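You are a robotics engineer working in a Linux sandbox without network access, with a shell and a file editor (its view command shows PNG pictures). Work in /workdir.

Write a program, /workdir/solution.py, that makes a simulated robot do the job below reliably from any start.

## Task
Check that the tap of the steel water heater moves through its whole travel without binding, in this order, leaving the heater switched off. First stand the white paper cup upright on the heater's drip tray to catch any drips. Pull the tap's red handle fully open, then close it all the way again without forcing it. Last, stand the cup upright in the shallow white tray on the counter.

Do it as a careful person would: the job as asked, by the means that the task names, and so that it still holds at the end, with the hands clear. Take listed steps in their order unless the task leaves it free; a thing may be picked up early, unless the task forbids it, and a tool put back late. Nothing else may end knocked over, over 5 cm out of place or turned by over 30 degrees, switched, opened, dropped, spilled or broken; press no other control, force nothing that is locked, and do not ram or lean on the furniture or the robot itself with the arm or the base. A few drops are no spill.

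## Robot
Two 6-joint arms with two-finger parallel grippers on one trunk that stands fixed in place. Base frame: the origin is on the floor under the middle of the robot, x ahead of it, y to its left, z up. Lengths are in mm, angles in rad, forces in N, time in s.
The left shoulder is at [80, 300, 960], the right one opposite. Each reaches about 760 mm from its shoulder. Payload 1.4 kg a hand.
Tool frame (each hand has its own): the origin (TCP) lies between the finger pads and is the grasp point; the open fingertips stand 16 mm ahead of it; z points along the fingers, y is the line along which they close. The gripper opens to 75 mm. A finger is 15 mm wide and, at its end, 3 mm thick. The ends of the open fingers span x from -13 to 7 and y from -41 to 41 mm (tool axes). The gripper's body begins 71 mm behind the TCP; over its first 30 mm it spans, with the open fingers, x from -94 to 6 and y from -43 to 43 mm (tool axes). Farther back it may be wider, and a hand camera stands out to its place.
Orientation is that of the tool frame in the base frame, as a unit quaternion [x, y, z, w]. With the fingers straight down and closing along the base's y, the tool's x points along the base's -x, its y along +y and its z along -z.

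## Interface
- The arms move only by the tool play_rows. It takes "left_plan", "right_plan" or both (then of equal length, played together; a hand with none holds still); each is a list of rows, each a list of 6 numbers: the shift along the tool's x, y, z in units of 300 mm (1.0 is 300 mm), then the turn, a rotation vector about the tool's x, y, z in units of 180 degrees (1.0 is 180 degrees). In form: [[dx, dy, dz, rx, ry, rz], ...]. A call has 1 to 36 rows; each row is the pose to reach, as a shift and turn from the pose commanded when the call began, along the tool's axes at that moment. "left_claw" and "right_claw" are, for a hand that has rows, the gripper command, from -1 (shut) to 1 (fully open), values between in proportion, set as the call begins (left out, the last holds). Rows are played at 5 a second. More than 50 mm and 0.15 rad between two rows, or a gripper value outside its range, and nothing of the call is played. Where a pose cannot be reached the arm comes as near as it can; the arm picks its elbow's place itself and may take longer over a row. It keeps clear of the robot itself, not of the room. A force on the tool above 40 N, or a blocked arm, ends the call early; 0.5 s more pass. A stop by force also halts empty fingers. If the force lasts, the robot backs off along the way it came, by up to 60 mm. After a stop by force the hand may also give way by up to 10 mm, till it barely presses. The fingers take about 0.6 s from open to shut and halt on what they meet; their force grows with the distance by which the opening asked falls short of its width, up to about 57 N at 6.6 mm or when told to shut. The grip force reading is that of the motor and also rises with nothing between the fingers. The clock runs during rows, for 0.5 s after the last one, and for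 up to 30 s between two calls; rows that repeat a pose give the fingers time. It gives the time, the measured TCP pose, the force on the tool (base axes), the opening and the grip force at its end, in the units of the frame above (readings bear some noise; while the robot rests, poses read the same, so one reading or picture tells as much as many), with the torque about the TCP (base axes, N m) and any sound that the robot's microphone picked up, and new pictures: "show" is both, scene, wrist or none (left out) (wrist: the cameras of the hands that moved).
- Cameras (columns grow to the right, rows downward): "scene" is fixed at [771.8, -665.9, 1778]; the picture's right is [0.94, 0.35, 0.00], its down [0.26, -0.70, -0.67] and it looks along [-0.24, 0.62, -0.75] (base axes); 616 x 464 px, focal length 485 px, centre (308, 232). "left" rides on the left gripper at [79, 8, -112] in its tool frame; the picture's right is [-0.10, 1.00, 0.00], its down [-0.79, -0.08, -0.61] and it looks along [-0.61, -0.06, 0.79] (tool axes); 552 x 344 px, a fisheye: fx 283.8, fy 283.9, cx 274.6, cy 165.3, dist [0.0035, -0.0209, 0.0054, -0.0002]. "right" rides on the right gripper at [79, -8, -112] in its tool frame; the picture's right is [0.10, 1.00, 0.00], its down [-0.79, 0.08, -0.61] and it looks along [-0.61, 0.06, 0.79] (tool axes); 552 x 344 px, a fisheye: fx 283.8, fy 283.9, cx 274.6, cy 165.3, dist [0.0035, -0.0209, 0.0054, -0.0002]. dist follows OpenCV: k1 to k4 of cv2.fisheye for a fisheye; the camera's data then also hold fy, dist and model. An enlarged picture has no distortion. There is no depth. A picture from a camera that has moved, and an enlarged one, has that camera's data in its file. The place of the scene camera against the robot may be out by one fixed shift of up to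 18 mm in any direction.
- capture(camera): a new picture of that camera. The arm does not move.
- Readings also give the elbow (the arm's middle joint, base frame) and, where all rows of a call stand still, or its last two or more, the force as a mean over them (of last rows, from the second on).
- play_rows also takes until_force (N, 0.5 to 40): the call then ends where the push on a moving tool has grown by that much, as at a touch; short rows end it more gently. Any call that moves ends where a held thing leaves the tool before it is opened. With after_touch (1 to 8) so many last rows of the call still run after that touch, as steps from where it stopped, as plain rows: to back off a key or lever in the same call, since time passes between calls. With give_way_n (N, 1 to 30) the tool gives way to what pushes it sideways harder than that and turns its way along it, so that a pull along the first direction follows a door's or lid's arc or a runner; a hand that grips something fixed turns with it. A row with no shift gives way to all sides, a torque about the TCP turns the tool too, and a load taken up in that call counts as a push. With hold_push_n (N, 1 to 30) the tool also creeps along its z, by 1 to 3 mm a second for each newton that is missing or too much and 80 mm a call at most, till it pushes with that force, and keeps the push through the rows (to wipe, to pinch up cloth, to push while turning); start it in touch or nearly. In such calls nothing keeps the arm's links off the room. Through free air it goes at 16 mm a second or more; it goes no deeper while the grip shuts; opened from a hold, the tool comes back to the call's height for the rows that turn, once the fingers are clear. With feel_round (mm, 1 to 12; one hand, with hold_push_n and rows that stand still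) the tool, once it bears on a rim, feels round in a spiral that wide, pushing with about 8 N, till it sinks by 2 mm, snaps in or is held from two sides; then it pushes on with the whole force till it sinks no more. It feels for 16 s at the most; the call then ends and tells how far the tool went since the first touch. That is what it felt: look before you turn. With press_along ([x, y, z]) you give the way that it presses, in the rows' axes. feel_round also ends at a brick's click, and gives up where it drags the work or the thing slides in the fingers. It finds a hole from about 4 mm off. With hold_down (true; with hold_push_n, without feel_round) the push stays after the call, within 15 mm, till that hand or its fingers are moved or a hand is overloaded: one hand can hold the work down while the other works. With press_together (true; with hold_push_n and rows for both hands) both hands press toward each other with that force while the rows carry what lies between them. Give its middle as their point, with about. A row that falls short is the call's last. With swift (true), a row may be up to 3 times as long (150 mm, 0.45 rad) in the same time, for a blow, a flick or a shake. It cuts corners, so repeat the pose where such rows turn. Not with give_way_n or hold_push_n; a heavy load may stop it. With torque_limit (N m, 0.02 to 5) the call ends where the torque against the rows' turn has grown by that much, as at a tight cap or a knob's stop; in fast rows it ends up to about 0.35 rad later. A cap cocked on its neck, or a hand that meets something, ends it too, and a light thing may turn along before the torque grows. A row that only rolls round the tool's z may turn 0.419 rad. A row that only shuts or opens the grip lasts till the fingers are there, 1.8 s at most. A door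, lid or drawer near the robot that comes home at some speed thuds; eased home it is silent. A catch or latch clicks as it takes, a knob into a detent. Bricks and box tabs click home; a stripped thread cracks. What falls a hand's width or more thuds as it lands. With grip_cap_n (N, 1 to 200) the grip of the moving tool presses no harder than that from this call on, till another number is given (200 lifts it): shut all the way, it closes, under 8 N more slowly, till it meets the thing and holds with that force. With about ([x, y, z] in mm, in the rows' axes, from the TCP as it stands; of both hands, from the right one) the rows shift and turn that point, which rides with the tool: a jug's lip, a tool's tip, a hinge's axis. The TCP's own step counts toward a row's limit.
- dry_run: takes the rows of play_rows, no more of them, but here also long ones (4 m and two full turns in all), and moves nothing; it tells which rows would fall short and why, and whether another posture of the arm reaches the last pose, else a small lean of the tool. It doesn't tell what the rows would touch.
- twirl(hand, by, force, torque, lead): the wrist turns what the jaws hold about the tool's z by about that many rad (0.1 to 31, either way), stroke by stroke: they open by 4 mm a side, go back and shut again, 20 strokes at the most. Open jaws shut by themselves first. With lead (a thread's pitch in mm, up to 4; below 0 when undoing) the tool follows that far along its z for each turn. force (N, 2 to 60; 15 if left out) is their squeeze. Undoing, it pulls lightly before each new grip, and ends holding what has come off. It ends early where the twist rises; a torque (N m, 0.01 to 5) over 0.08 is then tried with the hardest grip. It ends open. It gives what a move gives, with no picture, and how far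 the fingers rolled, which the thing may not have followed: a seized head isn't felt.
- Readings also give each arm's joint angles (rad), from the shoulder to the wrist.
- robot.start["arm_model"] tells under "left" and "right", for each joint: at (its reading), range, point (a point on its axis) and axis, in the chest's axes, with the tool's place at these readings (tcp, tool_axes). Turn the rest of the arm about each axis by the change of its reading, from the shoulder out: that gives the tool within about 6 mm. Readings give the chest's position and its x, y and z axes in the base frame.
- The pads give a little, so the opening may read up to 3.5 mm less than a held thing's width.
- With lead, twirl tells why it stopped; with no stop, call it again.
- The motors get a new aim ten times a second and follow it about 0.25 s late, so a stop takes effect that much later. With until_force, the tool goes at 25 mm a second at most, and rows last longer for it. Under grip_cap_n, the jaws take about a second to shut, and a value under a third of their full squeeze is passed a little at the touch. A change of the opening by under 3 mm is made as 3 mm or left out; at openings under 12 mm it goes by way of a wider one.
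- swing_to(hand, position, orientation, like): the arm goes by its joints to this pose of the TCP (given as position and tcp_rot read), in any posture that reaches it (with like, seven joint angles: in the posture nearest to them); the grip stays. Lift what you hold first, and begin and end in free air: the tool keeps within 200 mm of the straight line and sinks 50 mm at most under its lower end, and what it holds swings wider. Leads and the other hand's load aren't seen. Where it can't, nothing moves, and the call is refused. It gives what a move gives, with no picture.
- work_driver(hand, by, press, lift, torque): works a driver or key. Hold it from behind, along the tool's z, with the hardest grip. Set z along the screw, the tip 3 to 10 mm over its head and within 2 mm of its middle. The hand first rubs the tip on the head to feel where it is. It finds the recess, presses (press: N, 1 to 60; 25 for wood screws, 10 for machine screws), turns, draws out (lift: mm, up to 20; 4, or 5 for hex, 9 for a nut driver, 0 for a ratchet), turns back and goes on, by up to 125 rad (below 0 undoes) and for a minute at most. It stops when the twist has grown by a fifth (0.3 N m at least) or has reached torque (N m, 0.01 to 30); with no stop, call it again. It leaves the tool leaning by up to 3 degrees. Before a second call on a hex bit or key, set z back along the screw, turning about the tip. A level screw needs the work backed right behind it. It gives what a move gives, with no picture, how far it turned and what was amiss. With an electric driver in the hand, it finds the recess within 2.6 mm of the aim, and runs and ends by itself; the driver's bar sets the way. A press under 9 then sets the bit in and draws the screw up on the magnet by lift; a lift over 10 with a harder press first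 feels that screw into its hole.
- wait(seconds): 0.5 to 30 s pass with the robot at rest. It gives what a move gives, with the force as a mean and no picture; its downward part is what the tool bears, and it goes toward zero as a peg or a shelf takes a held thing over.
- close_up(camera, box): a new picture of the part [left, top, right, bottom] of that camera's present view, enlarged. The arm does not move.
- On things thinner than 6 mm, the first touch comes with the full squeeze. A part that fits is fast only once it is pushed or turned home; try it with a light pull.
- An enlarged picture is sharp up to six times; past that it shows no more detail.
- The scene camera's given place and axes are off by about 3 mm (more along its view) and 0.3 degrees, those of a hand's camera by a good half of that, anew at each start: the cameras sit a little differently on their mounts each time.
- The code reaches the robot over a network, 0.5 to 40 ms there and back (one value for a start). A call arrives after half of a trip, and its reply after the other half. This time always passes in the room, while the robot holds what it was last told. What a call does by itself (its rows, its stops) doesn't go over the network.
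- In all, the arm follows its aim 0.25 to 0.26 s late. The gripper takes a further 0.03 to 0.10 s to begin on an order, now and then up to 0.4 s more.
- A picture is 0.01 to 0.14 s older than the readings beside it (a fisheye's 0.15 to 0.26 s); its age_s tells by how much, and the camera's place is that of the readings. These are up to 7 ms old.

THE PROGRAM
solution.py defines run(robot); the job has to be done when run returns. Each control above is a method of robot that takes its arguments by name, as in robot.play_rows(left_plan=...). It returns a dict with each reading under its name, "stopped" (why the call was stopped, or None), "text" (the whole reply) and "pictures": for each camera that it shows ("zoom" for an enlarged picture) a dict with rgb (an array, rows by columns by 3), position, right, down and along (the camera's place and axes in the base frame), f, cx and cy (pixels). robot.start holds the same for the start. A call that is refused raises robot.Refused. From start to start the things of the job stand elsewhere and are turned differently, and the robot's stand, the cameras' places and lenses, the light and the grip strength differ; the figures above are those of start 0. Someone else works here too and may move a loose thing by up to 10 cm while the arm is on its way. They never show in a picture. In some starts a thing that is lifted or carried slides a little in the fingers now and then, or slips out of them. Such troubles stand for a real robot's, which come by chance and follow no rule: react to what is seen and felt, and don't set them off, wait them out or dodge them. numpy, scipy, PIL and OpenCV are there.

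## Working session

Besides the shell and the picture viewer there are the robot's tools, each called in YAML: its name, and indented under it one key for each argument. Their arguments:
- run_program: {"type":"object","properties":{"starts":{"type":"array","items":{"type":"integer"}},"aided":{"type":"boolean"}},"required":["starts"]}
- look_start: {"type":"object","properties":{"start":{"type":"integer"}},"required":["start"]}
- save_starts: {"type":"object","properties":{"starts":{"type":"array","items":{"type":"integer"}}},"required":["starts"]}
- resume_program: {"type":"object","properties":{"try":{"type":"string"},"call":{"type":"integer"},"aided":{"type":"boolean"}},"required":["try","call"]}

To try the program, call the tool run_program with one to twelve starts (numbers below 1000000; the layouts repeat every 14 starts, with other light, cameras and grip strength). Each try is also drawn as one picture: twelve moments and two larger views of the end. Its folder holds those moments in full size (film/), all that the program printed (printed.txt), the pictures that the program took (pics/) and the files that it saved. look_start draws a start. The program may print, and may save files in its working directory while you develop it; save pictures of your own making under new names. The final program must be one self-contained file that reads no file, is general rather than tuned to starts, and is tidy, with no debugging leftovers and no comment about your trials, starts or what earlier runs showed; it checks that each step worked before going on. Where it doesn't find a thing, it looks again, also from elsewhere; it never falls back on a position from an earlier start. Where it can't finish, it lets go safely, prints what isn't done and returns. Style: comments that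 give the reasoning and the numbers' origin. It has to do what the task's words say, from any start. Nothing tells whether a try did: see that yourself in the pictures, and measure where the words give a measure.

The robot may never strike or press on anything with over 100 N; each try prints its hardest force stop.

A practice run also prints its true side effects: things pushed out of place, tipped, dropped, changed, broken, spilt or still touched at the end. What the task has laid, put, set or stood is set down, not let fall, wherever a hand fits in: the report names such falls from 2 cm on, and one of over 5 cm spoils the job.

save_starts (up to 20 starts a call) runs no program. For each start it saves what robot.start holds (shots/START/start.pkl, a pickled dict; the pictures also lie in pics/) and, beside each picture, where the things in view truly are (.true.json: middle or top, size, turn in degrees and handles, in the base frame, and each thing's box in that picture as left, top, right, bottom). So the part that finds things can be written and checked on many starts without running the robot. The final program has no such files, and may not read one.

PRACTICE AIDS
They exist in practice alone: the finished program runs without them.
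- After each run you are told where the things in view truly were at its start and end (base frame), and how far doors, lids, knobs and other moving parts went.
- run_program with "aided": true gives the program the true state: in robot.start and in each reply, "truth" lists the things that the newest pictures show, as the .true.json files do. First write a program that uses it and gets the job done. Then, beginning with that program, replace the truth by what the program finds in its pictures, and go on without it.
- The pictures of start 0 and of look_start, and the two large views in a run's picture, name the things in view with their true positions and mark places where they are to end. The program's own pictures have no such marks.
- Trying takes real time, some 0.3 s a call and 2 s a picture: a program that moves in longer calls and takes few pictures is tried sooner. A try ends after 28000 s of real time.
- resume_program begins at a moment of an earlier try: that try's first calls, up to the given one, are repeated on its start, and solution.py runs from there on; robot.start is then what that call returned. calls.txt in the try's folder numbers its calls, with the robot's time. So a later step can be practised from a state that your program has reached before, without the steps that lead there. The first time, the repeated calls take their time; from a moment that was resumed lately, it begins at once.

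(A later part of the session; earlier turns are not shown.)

```bash
cd /workdir && cat src/30_*.py src/40_*.py
```

```text
# ----------------------------------------------------------------------------
# Pictures, and fitting a thing's edges to one
# ----------------------------------------------------------------------------

Fit = namedtuple("Fit", "pose score")


class Picture:
    """A picture with its camera; `frame` takes the camera's given pose to the frame in use."""

    def __init__(self, data, frame=np.eye(4)):
        self.rgb = np.asarray(data["rgb"])
        self.size = np.array(self.rgb.shape[1::-1])
        axes = Rotation.from_matrix(np.column_stack([data["right"], data["down"], data["along"]]))
        self.pose = frame @ pose(data["position"], axes.as_rotvec())
        self.focal = np.array([data["f"], data.get("fy", data["f"])])
        self.centre = np.array([data["cx"], data["cy"]]) - 0.5
        self.fisheye = data["dist"] if data.get("model") == "fisheye" else None
        self.free = np.zeros(self.rgb.shape[:2], np.uint8)
        self.free[3:-3, 3:-3] = 1
        self.gradients = {}

    def project(self, points):
        local = (points - place_of(self.pose)) @ self.pose[:3, :3]
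        if self.fisheye is None:
            return self.centre + self.focal * local[..., :2] / np.maximum(local[..., 2:], 1.0)
        off_axis = np.hypot(local[..., :1], local[..., 1:2]) + 1e-9
        angle = np.arctan2(off_axis, local[..., 2:])
        bent = angle * np.polyval([*self.fisheye[::-1], 1], np.minimum(angle, 1.5) ** 2)
        return self.centre + self.focal * local[..., :2] * bent / off_axis

    def hide(self, corners, margin=3):
        """Leave out what lies behind the convex body with these corners."""
        hull = cv2.convexHull(np.clip(self.project(corners), -9e3, 9e3).astype(np.int32))
        cv2.fillConvexPoly(self.free, hull, 0)
        cv2.polylines(self.free, [hull], True, 0, 2 * margin + 1)

    def channels(self):
        """Log brightness, redness and yellowness: their steps don't depend on the exposure."""
        red, green, blue = np.moveaxis(np.log(self.rgb.astype(np.float32) + 20), -1, 0)
        return np.dstack([(red + 2 * green + blue) / 4, red - green, (red + green) / 2 - blue])

    @staticmethod
    def sample(image, pixels):
        flat = pixels.reshape(-1, pixels.shape[-2], 2).astype(np.float32)
        values = np.concatenate([cv2.remap(image, flat[i:i + 30000], None, cv2.INTER_LINEAR)
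                                 for i in range(0, len(flat), 30000)])  # OpenCV's limit
        return values.reshape(pixels.shape[:-1] + image.shape[2:])

    def brightness(self, points):
        """The grey value at points; not a number where they are hidden."""
        pixels = self.project(points)
        grey = self.sample(self.rgb.mean(-1, dtype=np.float32), pixels)
        return np.where(self.sample(self.free, pixels) > 0, grey, np.nan)

    def steps(self, pixels, normals, kind, blur):
        """The step across an edge at each pixel, and how surely (0 to 1) it is that edge."""
        if blur not in self.gradients:
            smooth = cv2.GaussianBlur(self.channels(), (0, 0), blur)
            # Scaled so that a sharp step gives about its own height.
            self.gradients[blur] = [cv2.Sobel(smooth, -1, *order, scale=0.31 * np.hypot(blur, 0.8))
                                    for order in ((1, 0), (0, 1))]
        du, dv = (self.sample(g, pixels) for g in self.gradients[blur])
        across = du * normals[..., :1] + dv * normals[..., 1:]
        along = du * normals[..., 1:] - dv * normals[..., :1]
        step = np.choose(kind, [np.linalg.norm(across, axis=-1), across[..., 0], -across[..., 1]])
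        stray = np.choose(kind, [np.linalg.norm(along, axis=-1), along[..., 0], along[..., 1]])
        step = np.maximum(step, 0)
        # White on grey may differ by only 3 %; black and red stand out far more.
        faint = np.choose(kind, [0.03, 0.15, 0.08])
        return step, step ** 2 / (step ** 2 + 8 * stray ** 2 + faint ** 2)

    def outline(self, model, T, count):
        """A model's edges at pose T with their pixels, outward normals and visibility."""
        eye = apply(inverse(T), place_of(self.pose)[None])[..., 0, :]
        seen = model(eye, count)
        pixels = self.project(apply(T, seen.points))
        along = unit(self.project(apply(T, seen.points + 0.1 * seen.tangents)) - pixels)
        normals = (along[..., ::-1] * [1, -1]).astype(np.float32)
        return seen, pixels, normals, seen.shown & (self.sample(self.free, pixels) > 0)

    def score(self, model, T, count, blur, needed):
        """The share of the visible edges that is there; `needed` of all count as visible."""
        seen, pixels, normals, visible = self.outline(model, T, count)
        sure = self.steps(pixels, normals, seen.kind, blur)[1]
        return (sure * visible).sum(-1) / np.maximum(visible.sum(-1), needed * seen.shown.sum(-1))

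    def nearest_edges(self, pixels, normals, kind, reach):
        """How far along its normal each point finds its edge, and how surely."""
        blur = 1.0 if reach < 10 else 2.0
        offsets = np.arange(-reach - blur, reach + blur + 0.1, blur)
        tries = pixels[:, None] + normals[:, None] * offsets[:, None]
        step, sure = self.steps(tries, normals[:, None], kind[:, None], blur)
        before, here, after = step[:, :-2], step[:, 1:-1], step[:, 2:]
        sure = sure[:, 1:-1] * (here >= before) * (here > after)
        best = (np.arange(len(pixels)),
                np.argmax(sure * np.exp(-0.5 * (offsets[1:-1] / reach) ** 2), axis=1))
        peak = 0.5 * (after - before)[best] / np.maximum((2 * here - before - after)[best], 1e-6)
        return offsets[1:-1][best[1]] + blur * np.clip(peak, -1, 1), sure[best]

    def refine(self, model, start, spread, needed):
        """Pull a model onto the edges near it.  `spread` is how far it is expected to
        lie from `start`: three shifts, and three turns about its origin."""
        spread = np.asarray(spread, float)
        change = np.zeros(6)  # in units of the spread
        nudges = np.vstack([np.zeros(6), 1e-3 * np.eye(6)])

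        def moved(by):
            return shifted(turn_about(place_of(start), by[..., 3:]) @ start, by[..., :3])

        for reach in (20, 14, 10, 7, 5, 3, 2, 2):
            poses = moved((change + nudges) * spread)
            seen, pixels, normals, visible = self.outline(model, poses[0], 12)
            gap, sure = self.nearest_edges(pixels, normals, seen.kind, reach)
            slopes = ((self.project(apply(poses[1:], seen.points)) - pixels) * normals).sum(-1).T * 1e3
            step = np.zeros(6)
            for _ in range(4):  # reweighting lets stray edges count for little
                weight = visible * sure / (1 + ((gap - slopes @ step) / (0.3 * reach)) ** 2) ** 2
                weighted = slopes.T * weight / reach
                step = np.linalg.solve(weighted @ slopes + np.eye(6), weighted @ gap - change)
            change += step
        found = visible * sure * np.exp(-0.5 * ((gap - slopes @ step) / 1.5) ** 2)
        return Fit(moved(change * spread),
                   found.sum() / max(visible.sum(), needed * seen.shown.sum(), 1))

    def find(self, model, candidates, spread, blur=2.0, needed=0.6, tries=12):
        """The best fit that begins at one of the candidate poses."""
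        rough = np.concatenate([self.score(model, candidates[i:i + 2000], 4, blur, needed)
                                for i in range(0, len(candidates), 2000)])
        fits = []
        while len(fits) < tries and rough.max() >= 0:
            start = candidates[np.argmax(rough)]
            fits.append(self.refine(model, start, spread, needed))
            # Candidates within 12 mm and 8 degrees would end in the same fit.
            apart = np.abs(candidates - start)
            rough[(place_of(apart).max(-1) < 12) & (apart[:, :3, :3].max((1, 2)) < 0.14)] = -1
        return max(fits, key=lambda fit: fit.score)


# ----------------------------------------------------------------------------
# The arms
# ----------------------------------------------------------------------------

FULL_OPENING = 75.0
ROW_TIME = 0.2
# The hand's unread tilt comes from the wrist's joints, which cross near this tool point.
WRIST = np.array([-44.0, 0.0, -220.0])
HAND_CAMERA = np.array([79.0, 0.0, -112.0])
BODY = grid([7, -94], [-44, 44], [-64, -100])
LANE = -130.0     # bench x at which the fingertips pass the open tap's handle by 25 mm
DRAWN_IN = 330.0  # this far from its shoulder the hand is still before the counter


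class Setback(Exception):
    """A step didn't work this time; it may be tried again."""


def finger_corners(side, opening):
    """A finger is a triangular plate: 15 x 3 mm at its end, 100 x 22 mm at its root."""
    return np.vstack([grid([8, -8], [-1, 4], [17]), grid([8, -94], [-1, 23], [-62])]
                     ) * [1, side, 1] + Y * side * opening / 2


def hand_points(opening):
    """Points all over the hand, close enough together that the spout can't pass between."""
    shares = np.linspace(0, 1, 6)[:, None, None]
    fingers = [finger_corners(side, opening) for side in (-1, 1)]
    return np.vstack([*((f[:4] + (f[4:] - f[:4]) * shares).reshape(-1, 3) for f in fingers),
                      grid(np.linspace(7, -94, 6), np.linspace(-44, 44, 6), [-71]),
                      grid([-10, -130], [-35, 35], [-140, -230]),
                      HAND_CAMERA + grid([-15, 15], [-21, 21], [-15, 15])])


def hand_pose(place, heading, pitch):
    """A hand with level jaws that points along a heading, `pitch` below the horizontal."""
    return (pose(place, Z * np.asarray(heading)[..., None])
            @ pose(turn=Y * (np.pi / 2 + np.asarray(pitch)[..., None])))


def ahead_of(hand):
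    return unit(hand[:3, 2] * [1, 1, 0])


def between(a, b, share):
    """The pose a share of the way from a to b."""
    return shifted(a @ pose(turn=turn_of(inverse(a) @ b) * share),
                   (place_of(b) - place_of(a)) * share)


class Arm:
    """One arm.  It keeps three poses apart: `aim` (commanded) and `read` (by the motors),
    both in the base frame, and `hand`, where the cameras say it is in the bench frame."""

    def __init__(self, robot, side, ground):
        self.robot, self.side, self.ground = robot, side, ground
        self.take(robot.start)
        self.aim = self.home = self.read
        self.aim_known, self.out = True, False
        self.frame, self.tilt = np.eye(4), np.zeros(3)
        model = robot.start["arm_model"][side]
        column, shoulder, _, elbow, wrist, fifth, sixth = np.array(model["point"])
        last_axis = np.array(model["axis"][6])
        crossing = sixth + last_axis * ((fifth - sixth) @ last_axis)
        self.column = np.array([*column[:2], shoulder[2]]) + robot.start["chest position"]
        self.crossing = np.array(model["tool_axes"]) @ (crossing - model["tcp"])
        self.links = np.linalg.norm([(shoulder - column) * [1, 1, 0], elbow - shoulder,
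                                     wrist - elbow, crossing - wrist], axis=1)
        self.crook = model["at"][3] - np.arccos(unit(elbow - shoulder) @ unit(wrist - elbow))
        self.wrist_range = np.diff(model["range"][4:]).ravel() / 2

    def take(self, reply):
        turn = Rotation.from_quat(reply[self.side + "_tcp_rot"]).as_rotvec()
        self.read = pose(reply[self.side + "_position"], turn)
        self.joints = list(reply[self.side + "_joint angles"])
        self.elbow = np.array(reply[self.side + "_elbow"])
        self.force = np.array(reply[self.side + "_ft_force"])
        self.opening = reply[self.side + "_grip_width"]

    @property
    def hand(self):
        return self.frame @ self.read @ self.bend(self.read)

    @property
    def shoulder(self):
        return apply(self.frame, [self.column])[0]

    def roll(self, reading):
        return pose(turn=Z * self.posture(reading)[1][..., 2:] * self.wrist_range[2])[..., :3, :3]

    def bend(self, reading):
        """The unread tilt.  It arises before the last joint, so it doesn't roll with the hand."""
        return turn_about(WRIST, self.tilt @ self.roll(reading))

    def reading_for(self, hand, rounds=2):
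        reading = unbent = inverse(self.frame) @ hand
        for _ in range(rounds):  # one round is good to 1 mm, two to 0.1
            reading = unbent @ inverse(self.bend(reading))
        return reading

    def heading_to(self, place):
        way = place - self.shoulder
        return np.arctan2(way[1], way[0])

    def correct(self, hand, axes=(1, 1, 1)):
        """Take `hand` as the true pose (its place along the given axes only).  The tilt is
        put down to the wrist and the rest to a shift, which also holds in nearby postures."""
        self.tilt = self.roll(self.read) @ turn_of(inverse(self.frame @ self.read) @ hand)
        self.frame = shifted(self.frame, (place_of(hand) - place_of(self.hand)) * axes)

    def posture(self, tool):
        """For poses as read: the reach to spare in mm, and the three wrist angles as shares
        of their range.  All links up to the fifth joint lie in one upright plane."""
        offset, upper, fore, neck = self.links
        x, y, z = np.moveaxis(apply(tool, [self.crossing])[..., 0, :] - self.column, -1, 0)
        axes = pose(turn=-Z * np.arctan2(y, x)[..., None]) @ tool
        slant = np.arctan2(axes[..., 0, 2], axes[..., 2, 2]) % (2 * np.pi)
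        out, up = np.hypot(x, y) - offset - neck * np.sin(slant), z - neck * np.cos(slant)
        span = np.hypot(out, up)
        forearm = np.arctan2(out, up) + np.arccos(
            np.clip((fore ** 2 + span ** 2 - upper ** 2) / (2 * fore * span), -1, 1))
        angles = np.stack([slant - forearm - self.crook, np.arcsin(np.clip(axes[..., 1, 2], -1, 1)),
                           np.arctan2(axes[..., 1, 0], axes[..., 1, 1])], -1)
        return upper + fore - span, angles / self.wrist_range

    def posture_for(self, hands):
        return self.posture(self.reading_for(hands, rounds=1))

    def reaches(self, hands, spare=4):
        to_spare, wrist = self.posture_for(hands)
        return (to_spare > spare) & (np.abs(wrist).max(-1) < 0.96)

    def within_reach(self, aim):
        """The aim, drawn in if need be: after a row that falls short it would be unknown."""
        short = max(2 - self.posture(aim)[0], 0)
        return shifted(aim, 1.1 * short * unit(self.column - apply(aim, [self.crossing])[0]))

    def play(self, aims, **options):
        for first in range(0, len(aims), 36):
            part = np.array(aims[first:first + 36])
            steps = inverse(self.aim) @ part
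            rows = np.hstack([place_of(steps) / 300, turn_of(steps) / np.pi])
            reply = self.robot.play_rows(**{self.side + "_plan": rows.tolist()}, **options)
            self.take(reply)
            self.aim = part[-1]
            if reply["stopped"] or "out of reach" in reply["text"]:
                self.aim, self.aim_known = self.read, bool(reply["stopped"])
                raise Setback(f"the {self.side} arm stopped: {reply['stopped'] or 'out of reach'}")

    def regain_aim(self):
        """Rows are relative, so only a swing, made in free air, tells the aim again."""
        if not self.aim_known:
            self.aim, self.aim_known = self.read, True
            self.take(self.robot.swing_to(
                hand=self.side, position=place_of(self.aim).tolist(), like=self.joints,
                orientation=Rotation.from_matrix(self.aim[:3, :3]).as_quat().tolist()))

    def steer(self, aims, speed):
        """Move the aim through poses at a speed in mm/s; a radian counts as 300 mm."""
        rows = [self.aim]
        for aim in map(self.within_reach, aims):
            step = inverse(rows[-1]) @ aim
            length = max(np.linalg.norm(place_of(step)), 300 * np.linalg.norm(turn_of(step)))
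            count = int(length / (speed * ROW_TIME)) + 1
            rows += [between(rows[-1], aim, (i + 1) / count) for i in range(count)]
        # Two rows of rest, as pictures are up to 0.26 s older than their readings.
        self.play(rows[1:] + rows[-1:] * 2)

    def go(self, *hands, speed=160):
        """Travel through hand poses; friction leaves the hand about 10 mm off."""
        self.steer([self.reading_for(hand) for hand in hands], speed)

    def nudge(self, hand, speed=30):
        """Move the aim by what separates the hand from a pose, so that its lag drops out."""
        wanted = self.reading_for(hand)
        turned = self.aim @ pose(turn=turn_of(inverse(self.read) @ wanted))
        self.steer([shifted(turned, place_of(wanted) - place_of(self.read))], speed)

    def relax(self):
        """Stop pushing, by aiming at where the hand is."""
        self.steer([self.read], 60)

    def settle(self, hand, within, speed=30):
        """Nudge till the hand is there: a joint that has to reverse first stays stuck."""
        for _ in range(3):
            self.nudge(hand, speed)
            if distance(self.aim, self.read) > 35:  # twice what friction accounts for
                raise Setback(f"something holds up the {self.side} hand")
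            if distance(hand, self.hand) < within:
                break

    def ease(self, hand):
        """Arrive within about 2 mm.  The lag jumps by up to 15 mm where a joint reverses but
        is steady in slow motion one way, so the way is cut into stages that never turn back."""
        start = self.hand
        length = distance(hand, start)
        for rest, speed in ((20, 50), (7, 25)):
            if length > rest + 5:
                self.settle(between(hand, start, rest / length), np.inf, speed)
        self.settle(hand, 2.5, 25)

    def in_lane(self, hand):
        """The pose drawn back towards the shoulder until it can pass the tap sideways."""
        way = (place_of(hand) - self.shoulder) * [1, 1, 0]
        back = min((hand[0, 3] - LANE) / unit(way)[0], np.linalg.norm(way) - DRAWN_IN)
        return shifted(hand, -unit(way) * max(back, 0))

    def raised(self, heading=0.0, pitch=45 * DEG):
        """A pose before the counter's edge and well over all that stands near it."""
        place = self.column + DRAWN_IN * ring(heading) + 160 * Z
        return self.frame @ hand_pose(place, heading, pitch)

    def travel(self, hand):
        """Go from one pose in free air to another, from the rest pose too."""
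        first = self.in_lane(self.hand) if self.out else self.raised()
        self.out = True
        self.go(first, self.in_lane(hand), hand)

    def drawn_back(self, hand):
        """The pose, backed off along its heading for as long as it is out of reach."""
        hands = shifted(hand, -np.outer(np.arange(0, 500, 10), ahead_of(hand)))
        return hands[np.argmax(self.reaches(hands, 10))]

    def face(self, place, back, up, pitch):
        """Travel to where the hand heads for a place from at least `back` mm before it."""
        heading = self.heading_to(place)
        hand = hand_pose(place + Z * up - ring(heading) * back, heading, pitch)
        self.travel(self.drawn_back(hand))

    def rest(self):
        if self.out:
            self.travel(self.raised())
            self.steer([self.home], 160)
            self.out = False

    def set_jaws(self, opening, squeeze=None):
        """Under a cap on the squeeze the jaws take over a second."""
        options = {self.side + "_claw": 2 * opening / FULL_OPENING - 1}
        if squeeze:
            options["grip_cap_n"] = squeeze
        self.play([self.aim] * (8 if squeeze else 3), **options)

    def picture(self, wide=False):
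        """What the hand's camera sees past the hand: all of it, or its sharper middle."""
        if wide:
            data = self.robot.capture(camera=self.side)["pictures"][self.side]
        else:
            height, width = self.robot.start["pictures"][self.side]["rgb"].shape[:2]
            box = [(width - height) // 2, 0, (width + height) // 2, height]
            data = self.robot.close_up(camera=self.side, box=box)["pictures"]["zoom"]
        picture = Picture(data, self.hand @ inverse(self.read))
        for corners in (finger_corners(-1, self.opening), finger_corners(1, self.opening), BODY):
            picture.hide(apply(self.hand, corners))
        return picture

    def hide_in(self, picture):
        """Leave this arm out of another camera's picture; its links are about 70 mm thick."""
        joints = [self.shoulder, apply(self.frame, [self.elbow])[0],
                  *apply(self.hand, [WRIST - 30 * X, [WRIST[0], 0, -100]])]
        for link in zip(joints, joints[1:]):
            picture.hide(np.vstack([end + grid(*[[-30, 30]] * 3) for end in link]))
        for side in (-1, 1):
            picture.hide(apply(self.hand, finger_corners(side, self.opening)))
```

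```bash
cd /workdir && cat src/50_*.py src/60_*.py
```

```text
# ----------------------------------------------------------------------------
# Choosing hand poses
# ----------------------------------------------------------------------------

CUP_OPENING, TAP_OPENING = 30.0, 50.0  # either leaves about 12 mm of play at each finger
HELD_OPENING = 1.0  # empty jaws shut to 0; the cup's curved wall and rim keep them apart
TAP_TRAVEL = 60 * DEG
# The pads bear on the handle's thick outer end, where it also takes the least force.
# In the tool that point lies in the middle of the fingers' width, 13 mm from their ends.
TAP_RADIUS, TAP_CONTACT = 88.0, np.array([-9.0, 0.0, 3.0])

# What the hand has to keep off, as lower and upper corners of boxes.
FIXTURES = np.array([
    [(HEATER_FRONT, -HEATER_HALF, 0), (HEATER_BACK, HEATER_HALF, HEATER_TOP)],  # heater
    [SPOUT - (12, 11, 0), (HEATER_FRONT, 11, PIVOT[2] - 10)],                   # spout
    [(30, -105, 330), (HEATER_FRONT, -65, 370)],                                # power knob
    [(-70, 470, 0), (70, 570, 220)],                                            # sauce pump
])


def clearance(arm, hands, opening):
    """How near the hand comes to the fixtures and to the ground, in mm."""
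    points = apply(hands, hand_points(opening))[..., None, :]
    outside = np.maximum(np.maximum(FIXTURES[:, 0] - points, points - FIXTURES[:, 1]), 0)
    above = points[..., 2] - arm.ground(points, 15)
    return np.minimum(np.linalg.norm(outside, axis=-1), above).min((-1, -2))


def strain(arm, hands):
    """How awkward hand poses are: 0 for a straight wrist with room and reach to spare."""
    to_spare, wrist = arm.posture_for(hands)
    room = clearance(arm, hands, CUP_OPENING)
    return (10 * wrist[..., 1] ** 2 + (np.maximum(25 - room, 0) / 7) ** 2
            + (np.maximum(16 - to_spare, 0) / 6) ** 2 + np.where(room > 2, 0, np.inf))


def rim_grip(side, pitch):
    """The hand in the cup's frame.  The cup is wider than the jaws and too far off for a
    hand that points down, so the hand comes at a slant and pinches the wall at the cup's
    left (side 1) or right (-1), leaning with the wall.  The pads bridge a chord of the wall,
    so their middle lies 4 mm inside it; the inner finger has to clear the rim 39 mm back."""
    depth = min(39 * np.tan(pitch) - 9, 12 * np.tan(pitch), 9)
    on_wall = pose((3, side * (CUP_RIM - 4), -depth), -X * side * CUP_TAPER)
    return on_wall @ hand_pose((0, 0, 0), 0, pitch)


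def lies(cup):
    return cup[2, 2] < 0.5


def off_rim(hands, cup=np.eye(4)):
    """Where the way onto the rim begins, with the fingertips 10 mm or more clear of it.
    The hand is 4 degrees less steep there, so that rising takes no more reach."""
    return shifted(hands, 32 * cup[:3, 2] - 4 * hands[..., :3, 2]) @ pose(turn=-4 * DEG * Y)


def best_hand(arm, cup, grip, leans=(0,)):
    """Of all the ways round the cup's axis to have this grip, the easiest: (strain, hand).
    A held cup may lean by some degrees about its foot where that eases the reach."""
    spin, lean = grid(np.arange(0, 360, 3), leans).T * DEG
    hands = (cup @ pose(-CUP_HEIGHT * Z, np.outer(spin, Z))
             @ pose(turn=np.outer(lean, unit(grip[:3, 1] * [1, 1, 0]))) @ pose(CUP_HEIGHT * Z) @ grip)
    able = arm.reaches(hands) & arm.reaches(off_rim(hands, cup))
    if not able.any():
        return np.inf, None
    hands, lean = hands[able], lean[able]
    cost = np.maximum(strain(arm, hands), strain(arm, off_rim(hands, cup))) + (lean / (3 * DEG)) ** 2
    return cost.min(), hands[np.argmin(cost)]


def hand_to_stand(arm, goal, grip):
    """The hand that stands a held cup at its goal.  The cup tips over at about 35 degrees,
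    so from a lean of 22 it still settles on its foot."""
    hand = best_hand(arm, goal, grip, np.arange(-22, 23, 2))[1]
    if hand is None:
        raise Setback("the cup's place is out of reach")
    return hand


Move = namedtuple("Move", "cost arm side grip spot")


def plan_move(arms, cup, spot):
    """The easiest arm and grip that serve both the cup and its goal, `spot(arm, side)`.
    A steeper hand gets deeper into the cup but doesn't reach as far; a cup that lies with
    its mouth to the robot can only be taken by one that ends up steep."""
    moves = []
    for arm in arms:
        for side in (-1, 1):
            goal = spot(arm, side)
            for pitch in (*range(8, 32, 2), *range(32, 80 if lies(cup) else 33, 6)):
                grip = rim_grip(side, pitch * DEG)
                cost = best_hand(arm, cup, grip)[0] + best_hand(arm, goal, grip)[0]
                moves.append(Move(cost + ((32 - pitch) / 6) ** 2, arm, side, grip, spot))
    return min(moves, key=lambda move: move.cost)


def tap_hand(arm, angle):
    """The hand on the handle.  It is turned alike at every angle, with the jaws closing as
    nearly along the tap's axis as the reach allows, so that the handle swivels between the
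    pads.  The shut tap is farthest off: pointing up gains reach, but brings the camera
    nearer to the spout."""
    ways = grid(np.arange(-30, 31, 2), np.arange(-24, 1)) * DEG
    shut, now = apply(handle_pose([0, angle]), [Z * TAP_RADIUS])[:, 0]
    hands = hand_pose(shut, *ways.T) @ pose(-TAP_CONTACT)
    cost = ((ways[:, 0] / (4 * DEG)) ** 2
            + (np.maximum(22 - clearance(arm, hands, TAP_OPENING), 0) / 5) ** 2
            + (np.maximum(22 - arm.posture_for(hands)[0], 0) / 5) ** 2)
    return shifted(hands[np.argmin(cost)], now - shut)


# ----------------------------------------------------------------------------
# Looking at the bench
# ----------------------------------------------------------------------------

# A fit's score is the share of the thing's outline that the picture bears out.  Chance
# edges can stand in for two sides out of four, so it takes over a half to be sure.
SURE, LIKELY = 0.6, 0.51
# How far a thing on the counter may seem to lie off its nearest candidate.  The tilts are
# the cameras' errors: 0.3 degrees for the scene's, under 2 for a hand's once corrected.
BY_SCENE = (20, 20, 2, 0.005, 0.005, 0.1)
BY_HAND = (20, 20, 8, 0.03, 0.03, 0.1)
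BY_UNCORRECTED_HAND = (20, 20, 20, 0.06, 0.06, 0.06)
HEATER_FOOT = (HEATER_FRONT, HEATER_BACK, -HEATER_HALF, HEATER_HALF)
WORKTOP = (-250, 300, -650, 700)  # the part of the counter that is searched: all within reach


def around(across, step, up=0):
    """Shifts on a grid round the origin."""
    line, heights = (np.arange(-(span // step), span // step + 1) * step for span in (across, up))
    return pose(grid(line, line, heights))


def places_in(span, step):
    return grid(np.arange(*span[:2], step), np.arange(*span[2:], step), [0])


def turned(places, degrees):
    """Upright poses at all these places, with each of these turns."""
    return pose(places[:, None], np.outer(degrees, Z * DEG)).reshape(-1, 4, 4)


def inside(span, places, margin=0.0):
    x, y = places[..., 0], places[..., 1]
    return ((x > span[0] - margin) & (x < span[1] + margin)
            & (y > span[2] - margin) & (y < span[3] + margin))


def best_seen(fits, name):
    """The pose of the first sure fit, or else of the best likely one.  The fits are drawn
    one by one, so another look is only taken while doubt remains."""
    best = Fit(None, LIKELY)
    for fit in fits:
        best = max(best, fit, key=lambda one: one.score)
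        if best.score > SURE:
            break
    if best.pose is None:
        raise Setback(f"{name} is not to be seen")
    return best.pose


class Bench:
    """What is known of the things and of the arms among them, and the ways to look."""

    def __init__(self, robot):
        self.robot = robot
        self.arms = [Arm(robot, side, self.ground) for side in ("left", "right")]
        self.frame = np.eye(4)  # from the scene camera's given frame to the bench frame
        self.tap_angle = 0.0
        self.cup, self.tray = np.eye(4), None

    def room_in_tray(self, places):
        """How far places lie inside the white tray's rim."""
        if self.tray is None:
            return np.full(np.shape(places)[:-1], -np.inf)
        local = (places - place_of(self.tray))[..., :2] @ self.tray[:2, :2]
        return (TRAY_HALF - np.abs(local)).min(-1)

    def ground(self, places, margin=0):
        """The height of what a cup stands on at these places, or of all within a margin."""
        room = self.room_in_tray(places)
        return np.select([room > margin, room > -margin, inside(DRIP_FRAME, places, margin)],
                         [TRAY_FLOOR, TRAY_RIM, DRIP_TOP], 0.0)

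    def standing(self, places):
        """The poses of cups that stand at these places."""
        places = np.array(places, float)
        places[..., 2] = self.ground(places) + CUP_HEIGHT
        return pose(places)

    def lying(self, frames):
        """The poses of cups that lie on their side, each along the x axis of an upright frame."""
        height = self.ground(place_of(frames)) + (CUP_RIM + CUP_FOOT) / 2 - frames[..., 2, 3]
        on_side = pose(Z * height[..., None], Y * (np.pi / 2 - CUP_TAPER))
        return frames @ on_side @ pose(-CUP_MIDDLE)

    def resting(self, cup):
        """The standing or lying pose that is nearest to the one seen."""
        if not lies(cup):
            return self.standing(place_of(cup))
        return self.lying(pose(apply(cup, [CUP_MIDDLE])[0], Z * np.arctan2(cup[1, 2], cup[0, 2])))

    def by_nearness(self, place):
        return sorted(self.arms, key=lambda arm: np.linalg.norm(place - arm.shoulder))

    def rest_arms(self, but=None):
        for arm in self.arms:
            if arm is not but:
                arm.rest()

    def scene(self, place=None, size=None):
        """The scene camera's whole picture, or one enlarged to `size` mm round a place."""
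        if place is None:
            data = self.robot.capture(camera="scene")["pictures"]["scene"]
        else:
            whole = Picture(self.robot.start["pictures"]["scene"], self.frame)
            rows = size * whole.focal[1] / np.linalg.norm(place - place_of(whole.pose))
            half = whole.size / 2 * np.clip(rows / whole.size[1], 1 / 6, 0.9)
            middle = np.clip(whole.project(place), half, whole.size - half)
            box = [int(v) for v in (*(middle - half), *(middle + half))]
            data = self.robot.close_up(camera="scene", box=box)["pictures"]["zoom"]
        picture = Picture(data, self.frame)
        for arm in self.arms:
            arm.hide_in(picture)
        return picture

    def scene_fits(self, search, candidates, middle, size, spread=BY_SCENE):
        """Fits at the three likeliest places in the scene, each in an enlargement round the
        thing's `middle`: the whole picture is too coarse to tell a faint thing from chance."""
        whole = self.scene()
        for _ in range(3):
            rough = search(whole, candidates, spread).pose
            near = self.scene(apply(rough, [middle])[0], size)
            yield search(near, around(48, 4, spread[2]) @ rough, spread)
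            candidates = candidates[np.linalg.norm(place_of(candidates - rough), axis=1) > 80]

    def sweep(self, arm):
        """Wide pictures from a raised hand that turns across the counter."""
        self.rest_arms(but=arm)
        for heading in (0, 25, -25):
            arm.travel(arm.raised(heading * DEG, 57 * DEG))
            yield arm.picture(wide=True)

    def fits_anywhere(self, search, candidates, middle, size):
        """Fits of a loose thing by the scene camera, then by the hands', the nearer first."""
        self.rest_arms()
        best = Fit(np.eye(4), 0)
        for fit in self.scene_fits(search, candidates, middle, size):
            best = max(best, fit, key=lambda one: one.score)
            yield fit
        for arm in self.by_nearness(place_of(best.pose)):
            self.bring(arm)
            yield from (search(picture, candidates, BY_HAND) for picture in self.sweep(arm))

    def find_heater(self):
        """Find the heater, which faces the robot somewhere ahead, and set the bench frame."""
        anywhere = turned(places_in((450, 950, -450, 450), 8) + Z * COUNTER_HEIGHT,
                          np.arange(-30, 31, 10))

        def search(picture, heaters, spread):
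            return picture.find(heater_with_handle(0.0), heaters, spread, needed=0.4)

        def fits():
            # The scene camera's place may be out by 18 mm, which here shows as a height.
            spread = np.add(BY_SCENE, [0, 0, 10, 0, 0, 0])
            yield from self.scene_fits(search, anywhere, PIVOT - 30 * Z, 580, spread)
            for picture in chain(*map(self.sweep, self.arms)):
                seen, score = search(picture, anywhere, BY_UNCORRECTED_HAND)
                level = turn_about(place_of(picture.pose), np.cross(seen[:3, 2], Z))
                yield Fit(level @ seen, score)

        self.frame = inverse(best_seen(fits(), "the heater"))
        for arm in self.arms:
            arm.frame = self.frame

    def sight_heater(self, arm, doubt=9):
        """Correct a hand's pose by where its camera sees the heater; gives that picture.
        `doubt` is in degrees: as read, a hand is mostly up to 6 off."""
        picture = arm.picture()
        swing = np.arange(-doubt, doubt + 0.1, 0.75) * DEG
        errors = grid([0], [0], [-25, 0, 25], swing, swing, np.array([-4, 0, 4]) * DEG)
        heaters = picture.pose @ pose(errors[:, :3], errors[:, 3:]) @ inverse(picture.pose)
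        fit = picture.find(heater_with_handle(self.tap_angle), heaters, BY_UNCORRECTED_HAND,
                           blur=3.0, needed=0.25, tries=20)
        correction = inverse(best_seen([fit], "the heater"))
        arm.correct(correction @ arm.hand)
        picture.pose = correction @ picture.pose
        return picture

    def bring(self, arm):
        """Bring one arm out, alone, to where it sees both the drip tray and the tap."""
        self.rest_arms(but=arm)
        arm.face(SPOUT * [1, 1, 0], back=190, up=205, pitch=54 * DEG)
        arm.set_jaws(FULL_OPENING)
        return self.sight_heater(arm)

    def search_tray(self, picture, trays, spread):
        """The heater has many straight edges and may hide the tray, as the cup may, so both
        are left out.  So are candidates whose floor isn't evenly pale."""
        for span, top in ((HEATER_FOOT, HEATER_TOP), (DRIP_FRAME, DRIP_TOP)):
            picture.hide(grid(span[:2], span[2:], [0, top]))
        picture.hide(apply(self.cup, cup_model(1e3 * X, 4).points))
        floor = grid([-110, -40, 40, 110], [-70, 0, 70], [TRAY_FLOOR])
        greys = picture.brightness(apply(trays, floor))
        dark = (greys < 0.7 * np.nanpercentile(np.append(greys, 0), 75)).mean(-1)
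        return picture.find(tray_model, trays[dark <= max(0.45, dark.min())], spread)

    def trays_in(self, span):
        """Poses that the tray may have within a span, clear of the heater."""
        places = places_in(span, 10)
        clear = ~inside(DRIP_FRAME, places, 80) & ~inside(HEATER_FOOT, places, 80)
        return turned(places[clear], np.arange(0, 180, 6))

    def find_tray(self):
        fits = self.fits_anywhere(self.search_tray, self.trays_in(WORKTOP), 0 * Z, 420)
        self.tray = best_seen(fits, "the white tray")

    def tray_has_moved(self):
        """Look whether someone has shifted the tray, by 100 mm or so; no arm moves."""
        trays = self.trays_in(np.repeat(self.tray[:2, 3], 2) + [-130, 131, -130, 131])
        fit = next(self.scene_fits(self.search_tray, trays, 0 * Z, 420))
        moved = fit.score > LIKELY and distance(fit.pose, self.tray) > 20
        if moved:
            self.tray = fit.pose
        return moved

    def find_cup(self, handled):
        """Find the cup; an arm that is out looks at the drip tray first.  Once it has been
        handled it may also have fallen over, and have rolled a little way."""
        places = places_in(WORKTOP, 5)
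        anywhere = self.standing(places[~inside(HEATER_FOOT, places, 30)])
        if handled:
            nearby = place_of(around(240, 8) @ self.cup)
            frames = turned(nearby[inside(WORKTOP, nearby)], np.arange(0, 360, 12))
            anywhere = np.concatenate([anywhere, self.lying(frames)])

        def search(picture, cups, spread):
            return picture.find(cup_model, cups, spread, blur=2.0 if spread is BY_SCENE else 3.0)

        at_hand = (search(self.bring(arm), anywhere, BY_HAND) for arm in self.arms if arm.out)
        fits = chain(at_hand, self.fits_anywhere(search, anywhere, CUP_MIDDLE, 260))
        self.cup = self.resting(best_seen(fits, "the cup"))

    def sight_cup(self, arm, shifts):
        """Find the cup with a hand's camera, within these shifts of where it was.  The cup
        rests at a known slant and height, which corrects the hand in those."""
        fit = arm.picture().find(cup_model, shifts @ self.cup, (15, 15, 15, 0.05, 0.05, 0.1),
                                 blur=3.0, needed=0.35, tries=20)
        seen = best_seen([fit], "the cup")
        cup, from_hand = self.resting(seen), inverse(arm.hand) @ seen
        level = turn_about(place_of(seen), np.cross(seen[:3, 2], cup[:3, 2]))
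        arm.correct(shifted(level @ arm.hand, place_of(cup - seen)), axes=Z)
        self.cup = self.resting(arm.hand @ from_hand)

    def sight_grip(self, arm, grip):
        """The hand in the frame of the cup that it holds.  From the planned `grip` the cup
        can swivel far between the pads, but hardly shift or lean to the side."""
        if arm.opening < HELD_OPENING:
            raise Setback("the cup is not in the hand")
        aside = np.array([-8, 0, 8]) * DEG
        slips = grid(np.arange(-9, 10, 3), [-3, 0, 3], [-6, 0, 6],
                     aside, np.arange(-56, 57, 4) * DEG, aside)
        picture = arm.picture()
        picture.rgb = cv2.medianBlur(picture.rgb, 9)  # wipes out the line printed under the rim
        fit = picture.find(cup_model, arm.hand @ pose(slips[:, :3], slips[:, 3:]) @ inverse(grip),
                           (6, 6, 6, 0.1, 0.1, 0.1), blur=3.0, needed=0.5)
        # The fingers tell that the cup is there, so less of its outline will do.
        return inverse(fit.pose) @ arm.hand if fit.score > 0.4 else grip

    def read_tap(self, arm):
        """How far the tap is open.  The scene camera reads it best, as it looks from the
        side; the hand's, looking along the handle's way, is the last resort."""
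        handles = handle_pose(np.arange(-6, 70) * DEG)

        def search(picture):
            return picture.find(handle_model, handles, (1, 1, 1, 0.003, 0.1, 0), needed=0.8)

        def fits():
            for _ in range(2):
                yield search(self.scene(PIVOT + [-30, 0, 50], 200))
                self.rest_arms()
            self.bring(arm)
            yield search(self.face_tap(arm))

        angle = -turn_of(best_seen(fits(), "the tap's handle"))[1]
        self.tap_angle = np.clip(angle, 0, TAP_TRAVEL)
        return self.tap_angle

    def face_tap(self, arm):
        """Look at the tap through the open jaws, in a posture like the one that works it."""
        arm.face(PIVOT, back=200, up=70, pitch=10 * DEG)
        arm.set_jaws(FULL_OPENING)
        return self.sight_heater(arm)
```

```bash
cd /workdir && cat src/70_*.py; cat dev/trace.py; cat dev/s.sh
```

```text
# ----------------------------------------------------------------------------
# Moving the cup
# ----------------------------------------------------------------------------

CUP_SQUEEZE = 10.0  # N: about a hundred times the cup's weight, and gentle on paper
# The cup travels low, so that it lands on its foot if it slips out.  The gap under it
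# covers the hand's lag of about 10 mm and as much again for the cup's swivel.
CARRY_GAP = 24.0
CARRY_LANE = -90.0  # bench x behind which the hand and the cup pass the spout sideways


def backed_out(hand):
    ahead = ahead_of(hand)
    return shifted(hand, -ahead * max(hand[0, 3] - CARRY_LANE, 0) / max(ahead[0], 0.5))


class CupMover:
    """Takes the cup to a spot, which is a function of the arm and of the side that it grips."""

    def __init__(self, bench):
        self.bench = bench
        self.grip = None      # the planned grip, while the cup is held
        self.handled = False  # whether a hand has been at the cup
        self.stood = False    # whether it was then set down, and not lost on the way

    def under_spout(self, arm, side):
        """Drips still fall 30 mm inside the rim, and the hand gains reach and room."""
        heading = arm.heading_to(SPOUT)
        aside = 3 * side * ring(heading + np.pi / 2)
        return self.bench.standing(SPOUT - 16 * ring(heading) + aside)

    def in_tray(self, arm, side):
        """As near the tray's middle as is easy: a steep hand reaches 630 mm out."""
        bench = self.bench
        places = apply(bench.tray, places_in((-80, 81, -40, 41), 5))
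        too_far = np.maximum(np.linalg.norm((places - arm.shoulder)[:, :2], axis=1) - 630, 0)
        cost = (((TRAY_HALF[1] - bench.room_in_tray(places)) / 20) ** 2 + (too_far / 25) ** 2
                + (np.linalg.norm(places - place_of(bench.tray), axis=1) / 100) ** 2)
        return bench.standing(places[np.argmin(cost)])

    def between_arms(self, arm=None, side=None):
        """The bare counter that is nearest to both arms, 60 mm or more from its edge."""
        bench = self.bench
        places = places_in((WORKTOP[0] + 60, 0, -400, 400), 5)
        places = places[bench.ground(places, CUP_FOOT + 20) == 0]
        far = np.max([np.linalg.norm(places - one.shoulder, axis=1) for one in bench.arms], axis=0)
        return bench.standing(places[np.argmin(far)])

    def choose(self, arms, spot):
        """The next move: straight to the spot, or, where that is much more awkward than
        two moves, to a place from which either arm can take the cup on."""
        direct = plan_move(arms, self.bench.cup, spot)
        first = plan_move(arms, self.bench.cup, self.between_arms)
        second = plan_move(self.bench.arms, self.between_arms(), spot)
        return first if first.cost + second.cost + 12 < direct.cost else direct

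    def move(self, spot):
        bench = self.bench
        arm = self.choose(bench.by_nearness(place_of(bench.cup)), spot).arm
        bench.bring(arm)
        arm.face(place_of(bench.cup), back=130, up=90, pitch=40 * DEG)
        bench.sight_cup(arm, around(120, 6, 24))  # it may have been moved by 100 mm
        move = self.choose([arm], spot)
        if np.isinf(move.cost):
            raise Setback("the cup or its place is out of reach")
        self.pick(arm, move.grip)
        self.carry(arm, move.spot(arm, move.side))
        if move.spot == self.in_tray and bench.tray_has_moved():
            self.carry(arm, move.spot(arm, move.side))
        self.set_down(arm, move.spot(arm, move.side))

    def pick(self, arm, grip):
        """Look once more from just behind the grip, so that the hand's errors drop out, and
        pinch.  That look is steep enough for the camera to see into the cup's mouth."""
        bench = self.bench
        cup = bench.cup
        hand = best_hand(arm, cup, grip)[1]
        arm.set_jaws(CUP_OPENING)
        steep = hand @ pose(turn=Y * max(32 * DEG + np.arcsin(grip[2, 2]), 0))
        away = 20 * Z - 54 * steep[:3, 2] + (20 * cup[:3, 2] if lies(cup) else 0)
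        arm.go(arm.drawn_back(shifted(steep, away)), speed=100)
        bench.sight_cup(arm, around(24, 3, 15))
        hand = bench.cup @ inverse(cup) @ hand
        self.handled, self.stood = True, False
        arm.settle(off_rim(hand, cup), within=9, speed=50)
        arm.ease(hand)
        arm.set_jaws(0, CUP_SQUEEZE)
        if arm.opening < HELD_OPENING:
            raise Setback("the fingers missed the cup's wall")
        self.grip = grip
        arm.settle(off_rim(arm.hand), within=10)

    def carry(self, arm, goal):
        """Back out, go across and in again, in steps of 60 mm that follow the ground."""
        bench = self.bench
        grip, opening = bench.sight_grip(arm, self.grip), arm.opening
        last = hand_to_stand(arm, goal, grip)
        last = shifted(last, -8 * ahead_of(last))  # so that setting down needn't turn back
        for stop in (backed_out(arm.hand), backed_out(last), last):
            start = arm.hand
            turn = np.linalg.norm(turn_of(inverse(start) @ stop))
            count = int((max(np.linalg.norm(place_of(stop - start)[:2]), 150 * turn - 20) + 55) / 60)
            for share in np.arange(1, count + 1) / max(count, 1):
                # The pads bridge a curved wall, so the opening changes when the cup slides.
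                if abs(arm.opening - opening) > 1.2:
                    grip, opening = bench.sight_grip(arm, self.grip), arm.opening
                hands = np.array([arm.hand, between(start, stop, share)])
                middles = apply(hands @ inverse(grip), [CUP_MIDDLE])[:, 0]
                ground = bench.ground(middles, CUP_FOOT + 25).max()
                hands[:, 2, 3] += ground + CARRY_GAP + CUP_HEIGHT / 2 - middles[:, 2]
                if hands[0, 2, 3] > arm.hand[2, 3] + 7:  # rise first where the ground does
                    arm.settle(hands[0], within=6)
                bench.cup = hands[1] @ inverse(grip)
                arm.settle(hands[1], within=12, speed=80)

    def set_down(self, arm, goal):
        """The hand's height is known to about 15 mm, so the last of the way goes by feel."""
        hand = hand_to_stand(arm, goal, self.bench.sight_grip(arm, self.grip))
        arm.ease(shifted(hand, 12 * Z))
        if self.lower(arm, hand[2, 3] - 40) > hand[2, 3] + 18:
            raise Setback("the cup meets something above its place")
        self.let_go(arm)
        self.stood = True

    @staticmethod
    def lower(arm, lowest):
        """Sink by 5 mm steps till the hand no longer follows, and give that height.  The arm
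        yields 5 mm to a newton, so this feels far finer than the force reading."""
        pressed = 0
        while pressed < 10 and arm.hand[2, 3] > lowest:
            before = arm.hand[2, 3]
            arm.nudge(shifted(arm.hand, -5 * Z), speed=20)
            sunk = before - arm.hand[2, 3]
            pressed = pressed + 5 - sunk if sunk < 2.5 else 0
        height = arm.hand[2, 3]
        arm.nudge(shifted(arm.hand, 0.7 * pressed * Z))  # or the hand would dip as it opens
        return height

    def let_go(self, arm):
        """Open only a little, as one finger is inside the cup; rise out of it and draw back."""
        self.grip = None
        arm.set_jaws(CUP_OPENING - 4)
        arm.settle(shifted(off_rim(arm.hand), 4 * Z), within=10)
        arm.nudge(shifted(arm.hand, 20 * Z - 70 * ahead_of(arm.hand)), speed=100)

    def put_aside(self, arm):
        """Stand the held cup on the bare counter, or, failing that, where it is."""
        try:
            self.carry(arm, self.between_arms())
            self.set_down(arm, self.between_arms())
        except Setback:
            if self.grip is None or arm.opening < HELD_OPENING:
                raise
            arm.relax()
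            self.lower(arm, CUP_HEIGHT - 40)
            self.let_go(arm)


# ----------------------------------------------------------------------------
# Working the tap
# ----------------------------------------------------------------------------

TAP_SQUEEZE = 20.0  # N: enough to draw the handle along, and it slides before it is forced


def grip_tap(bench, arm, squeeze):
    hand = tap_hand(arm, bench.tap_angle)
    if not arm.out:
        bench.bring(arm)
    bench.face_tap(arm)
    arm.set_jaws(TAP_OPENING)
    arm.go(shifted(hand, -70 * ahead_of(hand)))
    bench.sight_heater(arm, doubt=4.5)
    arm.ease(hand)
    arm.set_jaws(0, squeeze)
    if not 14 < arm.opening < 28:  # the handle is 17 to 23 mm thick, and the pads give
        raise Setback("the fingers missed the tap's handle")


def turn_tap(bench, arm, goal, effort):
    """Lead the handle along its arc to the stop at `goal`.  The stop is felt as the hand
    falling behind its steps; near it these are 2.5 mm, which presses with about 5 N.
    `effort` counts the attempts that fell short, and adds a little to grip and push."""
    way = np.sign(goal - bench.tap_angle)
    grip_tap(bench, arm, TAP_SQUEEZE + 5 * effort)

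    def hand_angle():
        x, _, z = apply(arm.hand, [TAP_CONTACT])[0] - PIVOT
        return np.arctan2(-x, z)

    behind = 0
    for _ in range(40):
        angle = hand_angle()
        to_go = way * (goal - angle)
        if to_go < -(8 + 3 * effort) * DEG:  # past the stop: the pads slide on the handle
            break
        step, limit = (12, 15) if to_go > 13 * DEG else (2.5, 2.2)
        along = -way * handle_pose(angle + way * step / 2 / TAP_RADIUS)[:3, 0]
        arm.nudge(shifted(arm.hand, step * along))
        # A free hand makes 85 % of a step or more; older shortfalls fade, as joints stick.
        made = way * (hand_angle() - angle) * TAP_RADIUS
        behind = max(0, 0.7 * behind + 0.85 * step - made)
        if behind > limit + effort:
            break
    bench.tap_angle = np.clip(hand_angle(), 0, TAP_TRAVEL)
    arm.relax()
    arm.set_jaws(TAP_OPENING)
    arm.go(shifted(arm.hand, -70 * ahead_of(arm.hand)), speed=80)


# ----------------------------------------------------------------------------
# The job
# ----------------------------------------------------------------------------

ATTEMPTS = 6            # at each step: two moves of the cup and some setbacks
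AT_STOP = 1.2 * DEG     # four times the scene camera's error


class Job:
    """Each step is a check and an action, which is repeated till the check holds."""

    def __init__(self, robot):
        self.robot = robot
        self.bench = Bench(robot)
        self.cups = CupMover(self.bench)
        self.troubled = False

    def recover(self):
        """After a setback: stop pushing, put down or let go what is held, and get clear."""
        for arm in self.bench.arms:
            if not arm.out:
                continue
            arm.relax()
            if self.cups.grip is not None and arm.opening > HELD_OPENING:
                self.cups.put_aside(arm)
            else:
                self.cups.grip = None
                if arm.opening < CUP_OPENING - 5:
                    arm.set_jaws(arm.opening + CUP_OPENING - 4)
                above = shifted(off_rim(arm.hand), 18 * Z)
                arm.go(above, shifted(above, 10 * Z - 70 * ahead_of(above)), speed=50)
            arm.regain_aim()
        self.troubled = False

    def persist(self, is_done, act):
        for attempt in range(ATTEMPTS + 1):
            try:
                if self.troubled:
                    self.recover()
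                if is_done():
                    return True
                if attempt < ATTEMPTS:
                    act(attempt)
            except (Setback, self.robot.Refused) as setback:
                print(f"Setback: {setback}")
                self.troubled = True
        return False

    def heater_found(self):
        return not np.array_equal(self.bench.frame, np.eye(4))

    def cup_under_spout(self):
        """The spout's mouth is 11 mm in radius; it has to lie well inside the rim."""
        self.bench.find_cup(self.cups.handled)
        off_middle = np.linalg.norm((place_of(self.bench.cup) - SPOUT)[:2])
        return self.cups.stood and off_middle < CUP_RIM - 18

    def cup_in_tray(self):
        bench = self.bench
        bench.rest_arms()
        bench.find_cup(self.cups.handled)
        bench.find_tray()
        return self.cups.stood and bench.room_in_tray(place_of(bench.cup)) > CUP_FOOT

    def tap_step(self, goal):
        bench = self.bench
        return (lambda: abs(bench.read_tap(bench.by_nearness(PIVOT)[0]) - goal) < AT_STOP,
                lambda attempt: turn_tap(bench, bench.by_nearness(PIVOT)[0], goal, attempt))

    def run(self):
        bench, cups = self.bench, self.cups
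        steps = [
            ("find the heater", self.heater_found, lambda _: bench.find_heater()),
            ("stand the cup on the drip tray", self.cup_under_spout,
             lambda _: cups.move(cups.under_spout)),
            ("open the tap fully", *self.tap_step(TAP_TRAVEL)),
            ("close the tap again", *self.tap_step(0.0)),
            ("stand the cup in the white tray", self.cup_in_tray,
             lambda _: cups.move(cups.in_tray)),
        ]
        while steps and self.persist(*steps[0][1:]):
            del steps[0]
        if steps and bench.tap_angle > AT_STOP:  # whatever failed, don't leave the tap open
            self.persist(*self.tap_step(0.0))
        if not self.persist(lambda: not any(arm.out for arm in bench.arms),
                            lambda _: bench.rest_arms()):
            print("Not done: take the hands clear")
        for name, *_ in steps:
            print(f"Not done: {name}")
        if not steps:
            print("Done: the tap moved through its whole travel and is shut again.")


def run(robot):
    Job(robot).run()


# ---- dev trace (not in the final program) ----
import sys as _sys, time as _time, pickle as _pickle
np.set_printoptions(precision=1,suppress=True,linewidth=200)
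_LOG=open('log.txt','w');_N=[0];_TR={}
def _log(*a): print(*a,file=_LOG,flush=True)
def _who(skip=2):
    f=_sys._getframe(skip);n=[]
    while f and len(n)<3:
        if f.f_code.co_name not in('steer','play','run','_run','<lambda>','<module>','_run_code','run_path','_run_module_code','_run_module_as_main','nudge','go','fits','best_seen','<genexpr>','by_scene','persist','search','search_tray','fits_anywhere','relax'): n.append(f.f_code.co_name)
        f=f.f_back
    return '<'.join(n)
def _v(a): return '['+' '.join('%.0f'%x for x in a)+']'
def _truth(r):
    o=''
    for t in r.get('truth',[]) or []:
        if t['name']=='paper cup': s='CUP%s t%s z%s'%(_v(t['centre']),t['tilt'],'%.0f'%(t['foot_top_z'][0]-860))
        elif t['name']=='hot water tap': s='TAP %s'%t['now']
        elif t['name']=='tasting tray' and 'top' in t: s='TRAY%s %s'%(_v(t['top']),t['yaw'])
        else: continue
        if _TR.get(t['name'])!=s: o+=' '+s
        _TR[t['name']]=s
    return o
class _R:
    def __init__(s,r): s._r=r;s.start=r.start;s.Refused=r.Refused;s.n=0;s.last=None;s.t=''
    def __getattr__(s,k):
        def f(**kw):
            s.n+=1;r=getattr(s._r,k)(**kw);s.last=r;s.t+=_truth(r);r.pop('truth',None);return r
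        return f
_play=Arm.play
def _p(s,aims,**o):
    try: _play(s,aims,**o)
    finally:
        r=s.robot.last;ex=[l for l in r['text'].split('\n') if not l.startswith(('left_','right_','chest','clock','left joints','right joints'))]
        z=s.hand[:3,2]
        _log('#%d %.0fs %s %s h%s y%.0f p%.0f lag%s%s F%s w%.1f g%.0f%s'%(s.robot.n,r.get('clock',0),s.side[0],_who(),_v(place_of(s.hand)),np.arctan2(z[1],z[0])/DEG,-np.arcsin(z[2])/DEG,_v(place_of(s.read)-place_of(s.aim)),_v(turn_of(inverse(s.aim)@s.read)/DEG),_v(s.force),s.opening,r.get(s.side+'_grasp_force',0),s.robot.t),*ex);s.robot.t=''
Arm.play=_p
_find=Picture.find
def _f(s,model,cands,*a,**k):
    t=_time.process_time();fit=_find(s,model,cands,*a,**k);_N[0]+=1
    im=s.rgb[...,::-1].copy();im[s.free==0]=im[s.free==0]*0.7+np.array([50,0,0])
    seen,px,n,vis=s.outline(model,fit.pose,10)
    for p,q in zip(px[vis],n[vis]): cv2.line(im,tuple((p*16).astype(int)),tuple(((p+q*4)*16).astype(int)),(0,255,0),1,cv2.LINE_AA,4)
    cv2.putText(im,'%s %.2f'%(_who(),fit.score),(5,im.shape[0]-8),0,.45,(0,255,255),1);cv2.imwrite('f%02d.jpg'%_N[0],im)
    g=s.gradients;s.gradients={};_pickle.dump((s.__dict__,fit.pose,fit.score,model.__name__,_who(),cands[len(cands)//2]),open('f%02d.pkl'%_N[0],'wb'));s.gradients=g
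    _log('  f%02d FIT %s %s %.2f'%(_N[0],model.__name__,_who(),fit.score),place_of(fit.pose),'axis',fit.pose[:2,2]/DEG,'turn',turn_of(fit.pose)/DEG,'%.1fs'%(_time.process_time()-t));return fit
Picture.find=_f
_si=Setback.__init__
def _s(s,*a): _si(s,*a);_log('  SETBACK',_who(),*a)
Setback.__init__=_s
_run=run
def run(robot):
    r=_R(robot);_log(_truth(robot.start),[t['pivot'] for t in robot.start.get('truth',[]) if t['name']=='hot water tap'])
    try: _run(r)
    except Exception:
        import traceback;_log(traceback.format_exc());print('CRASH')
#!/bin/sh
python3 /workdir/dev/sum.py $1 | sed 's/tap-\?0 | w2[0-9] tap60 | w2[0-9] tap-\?0/TAPOK/; s/f[0-9]*:find_cup\.[0-4][0-9] //g' | cut -c1-${2:-500}
```

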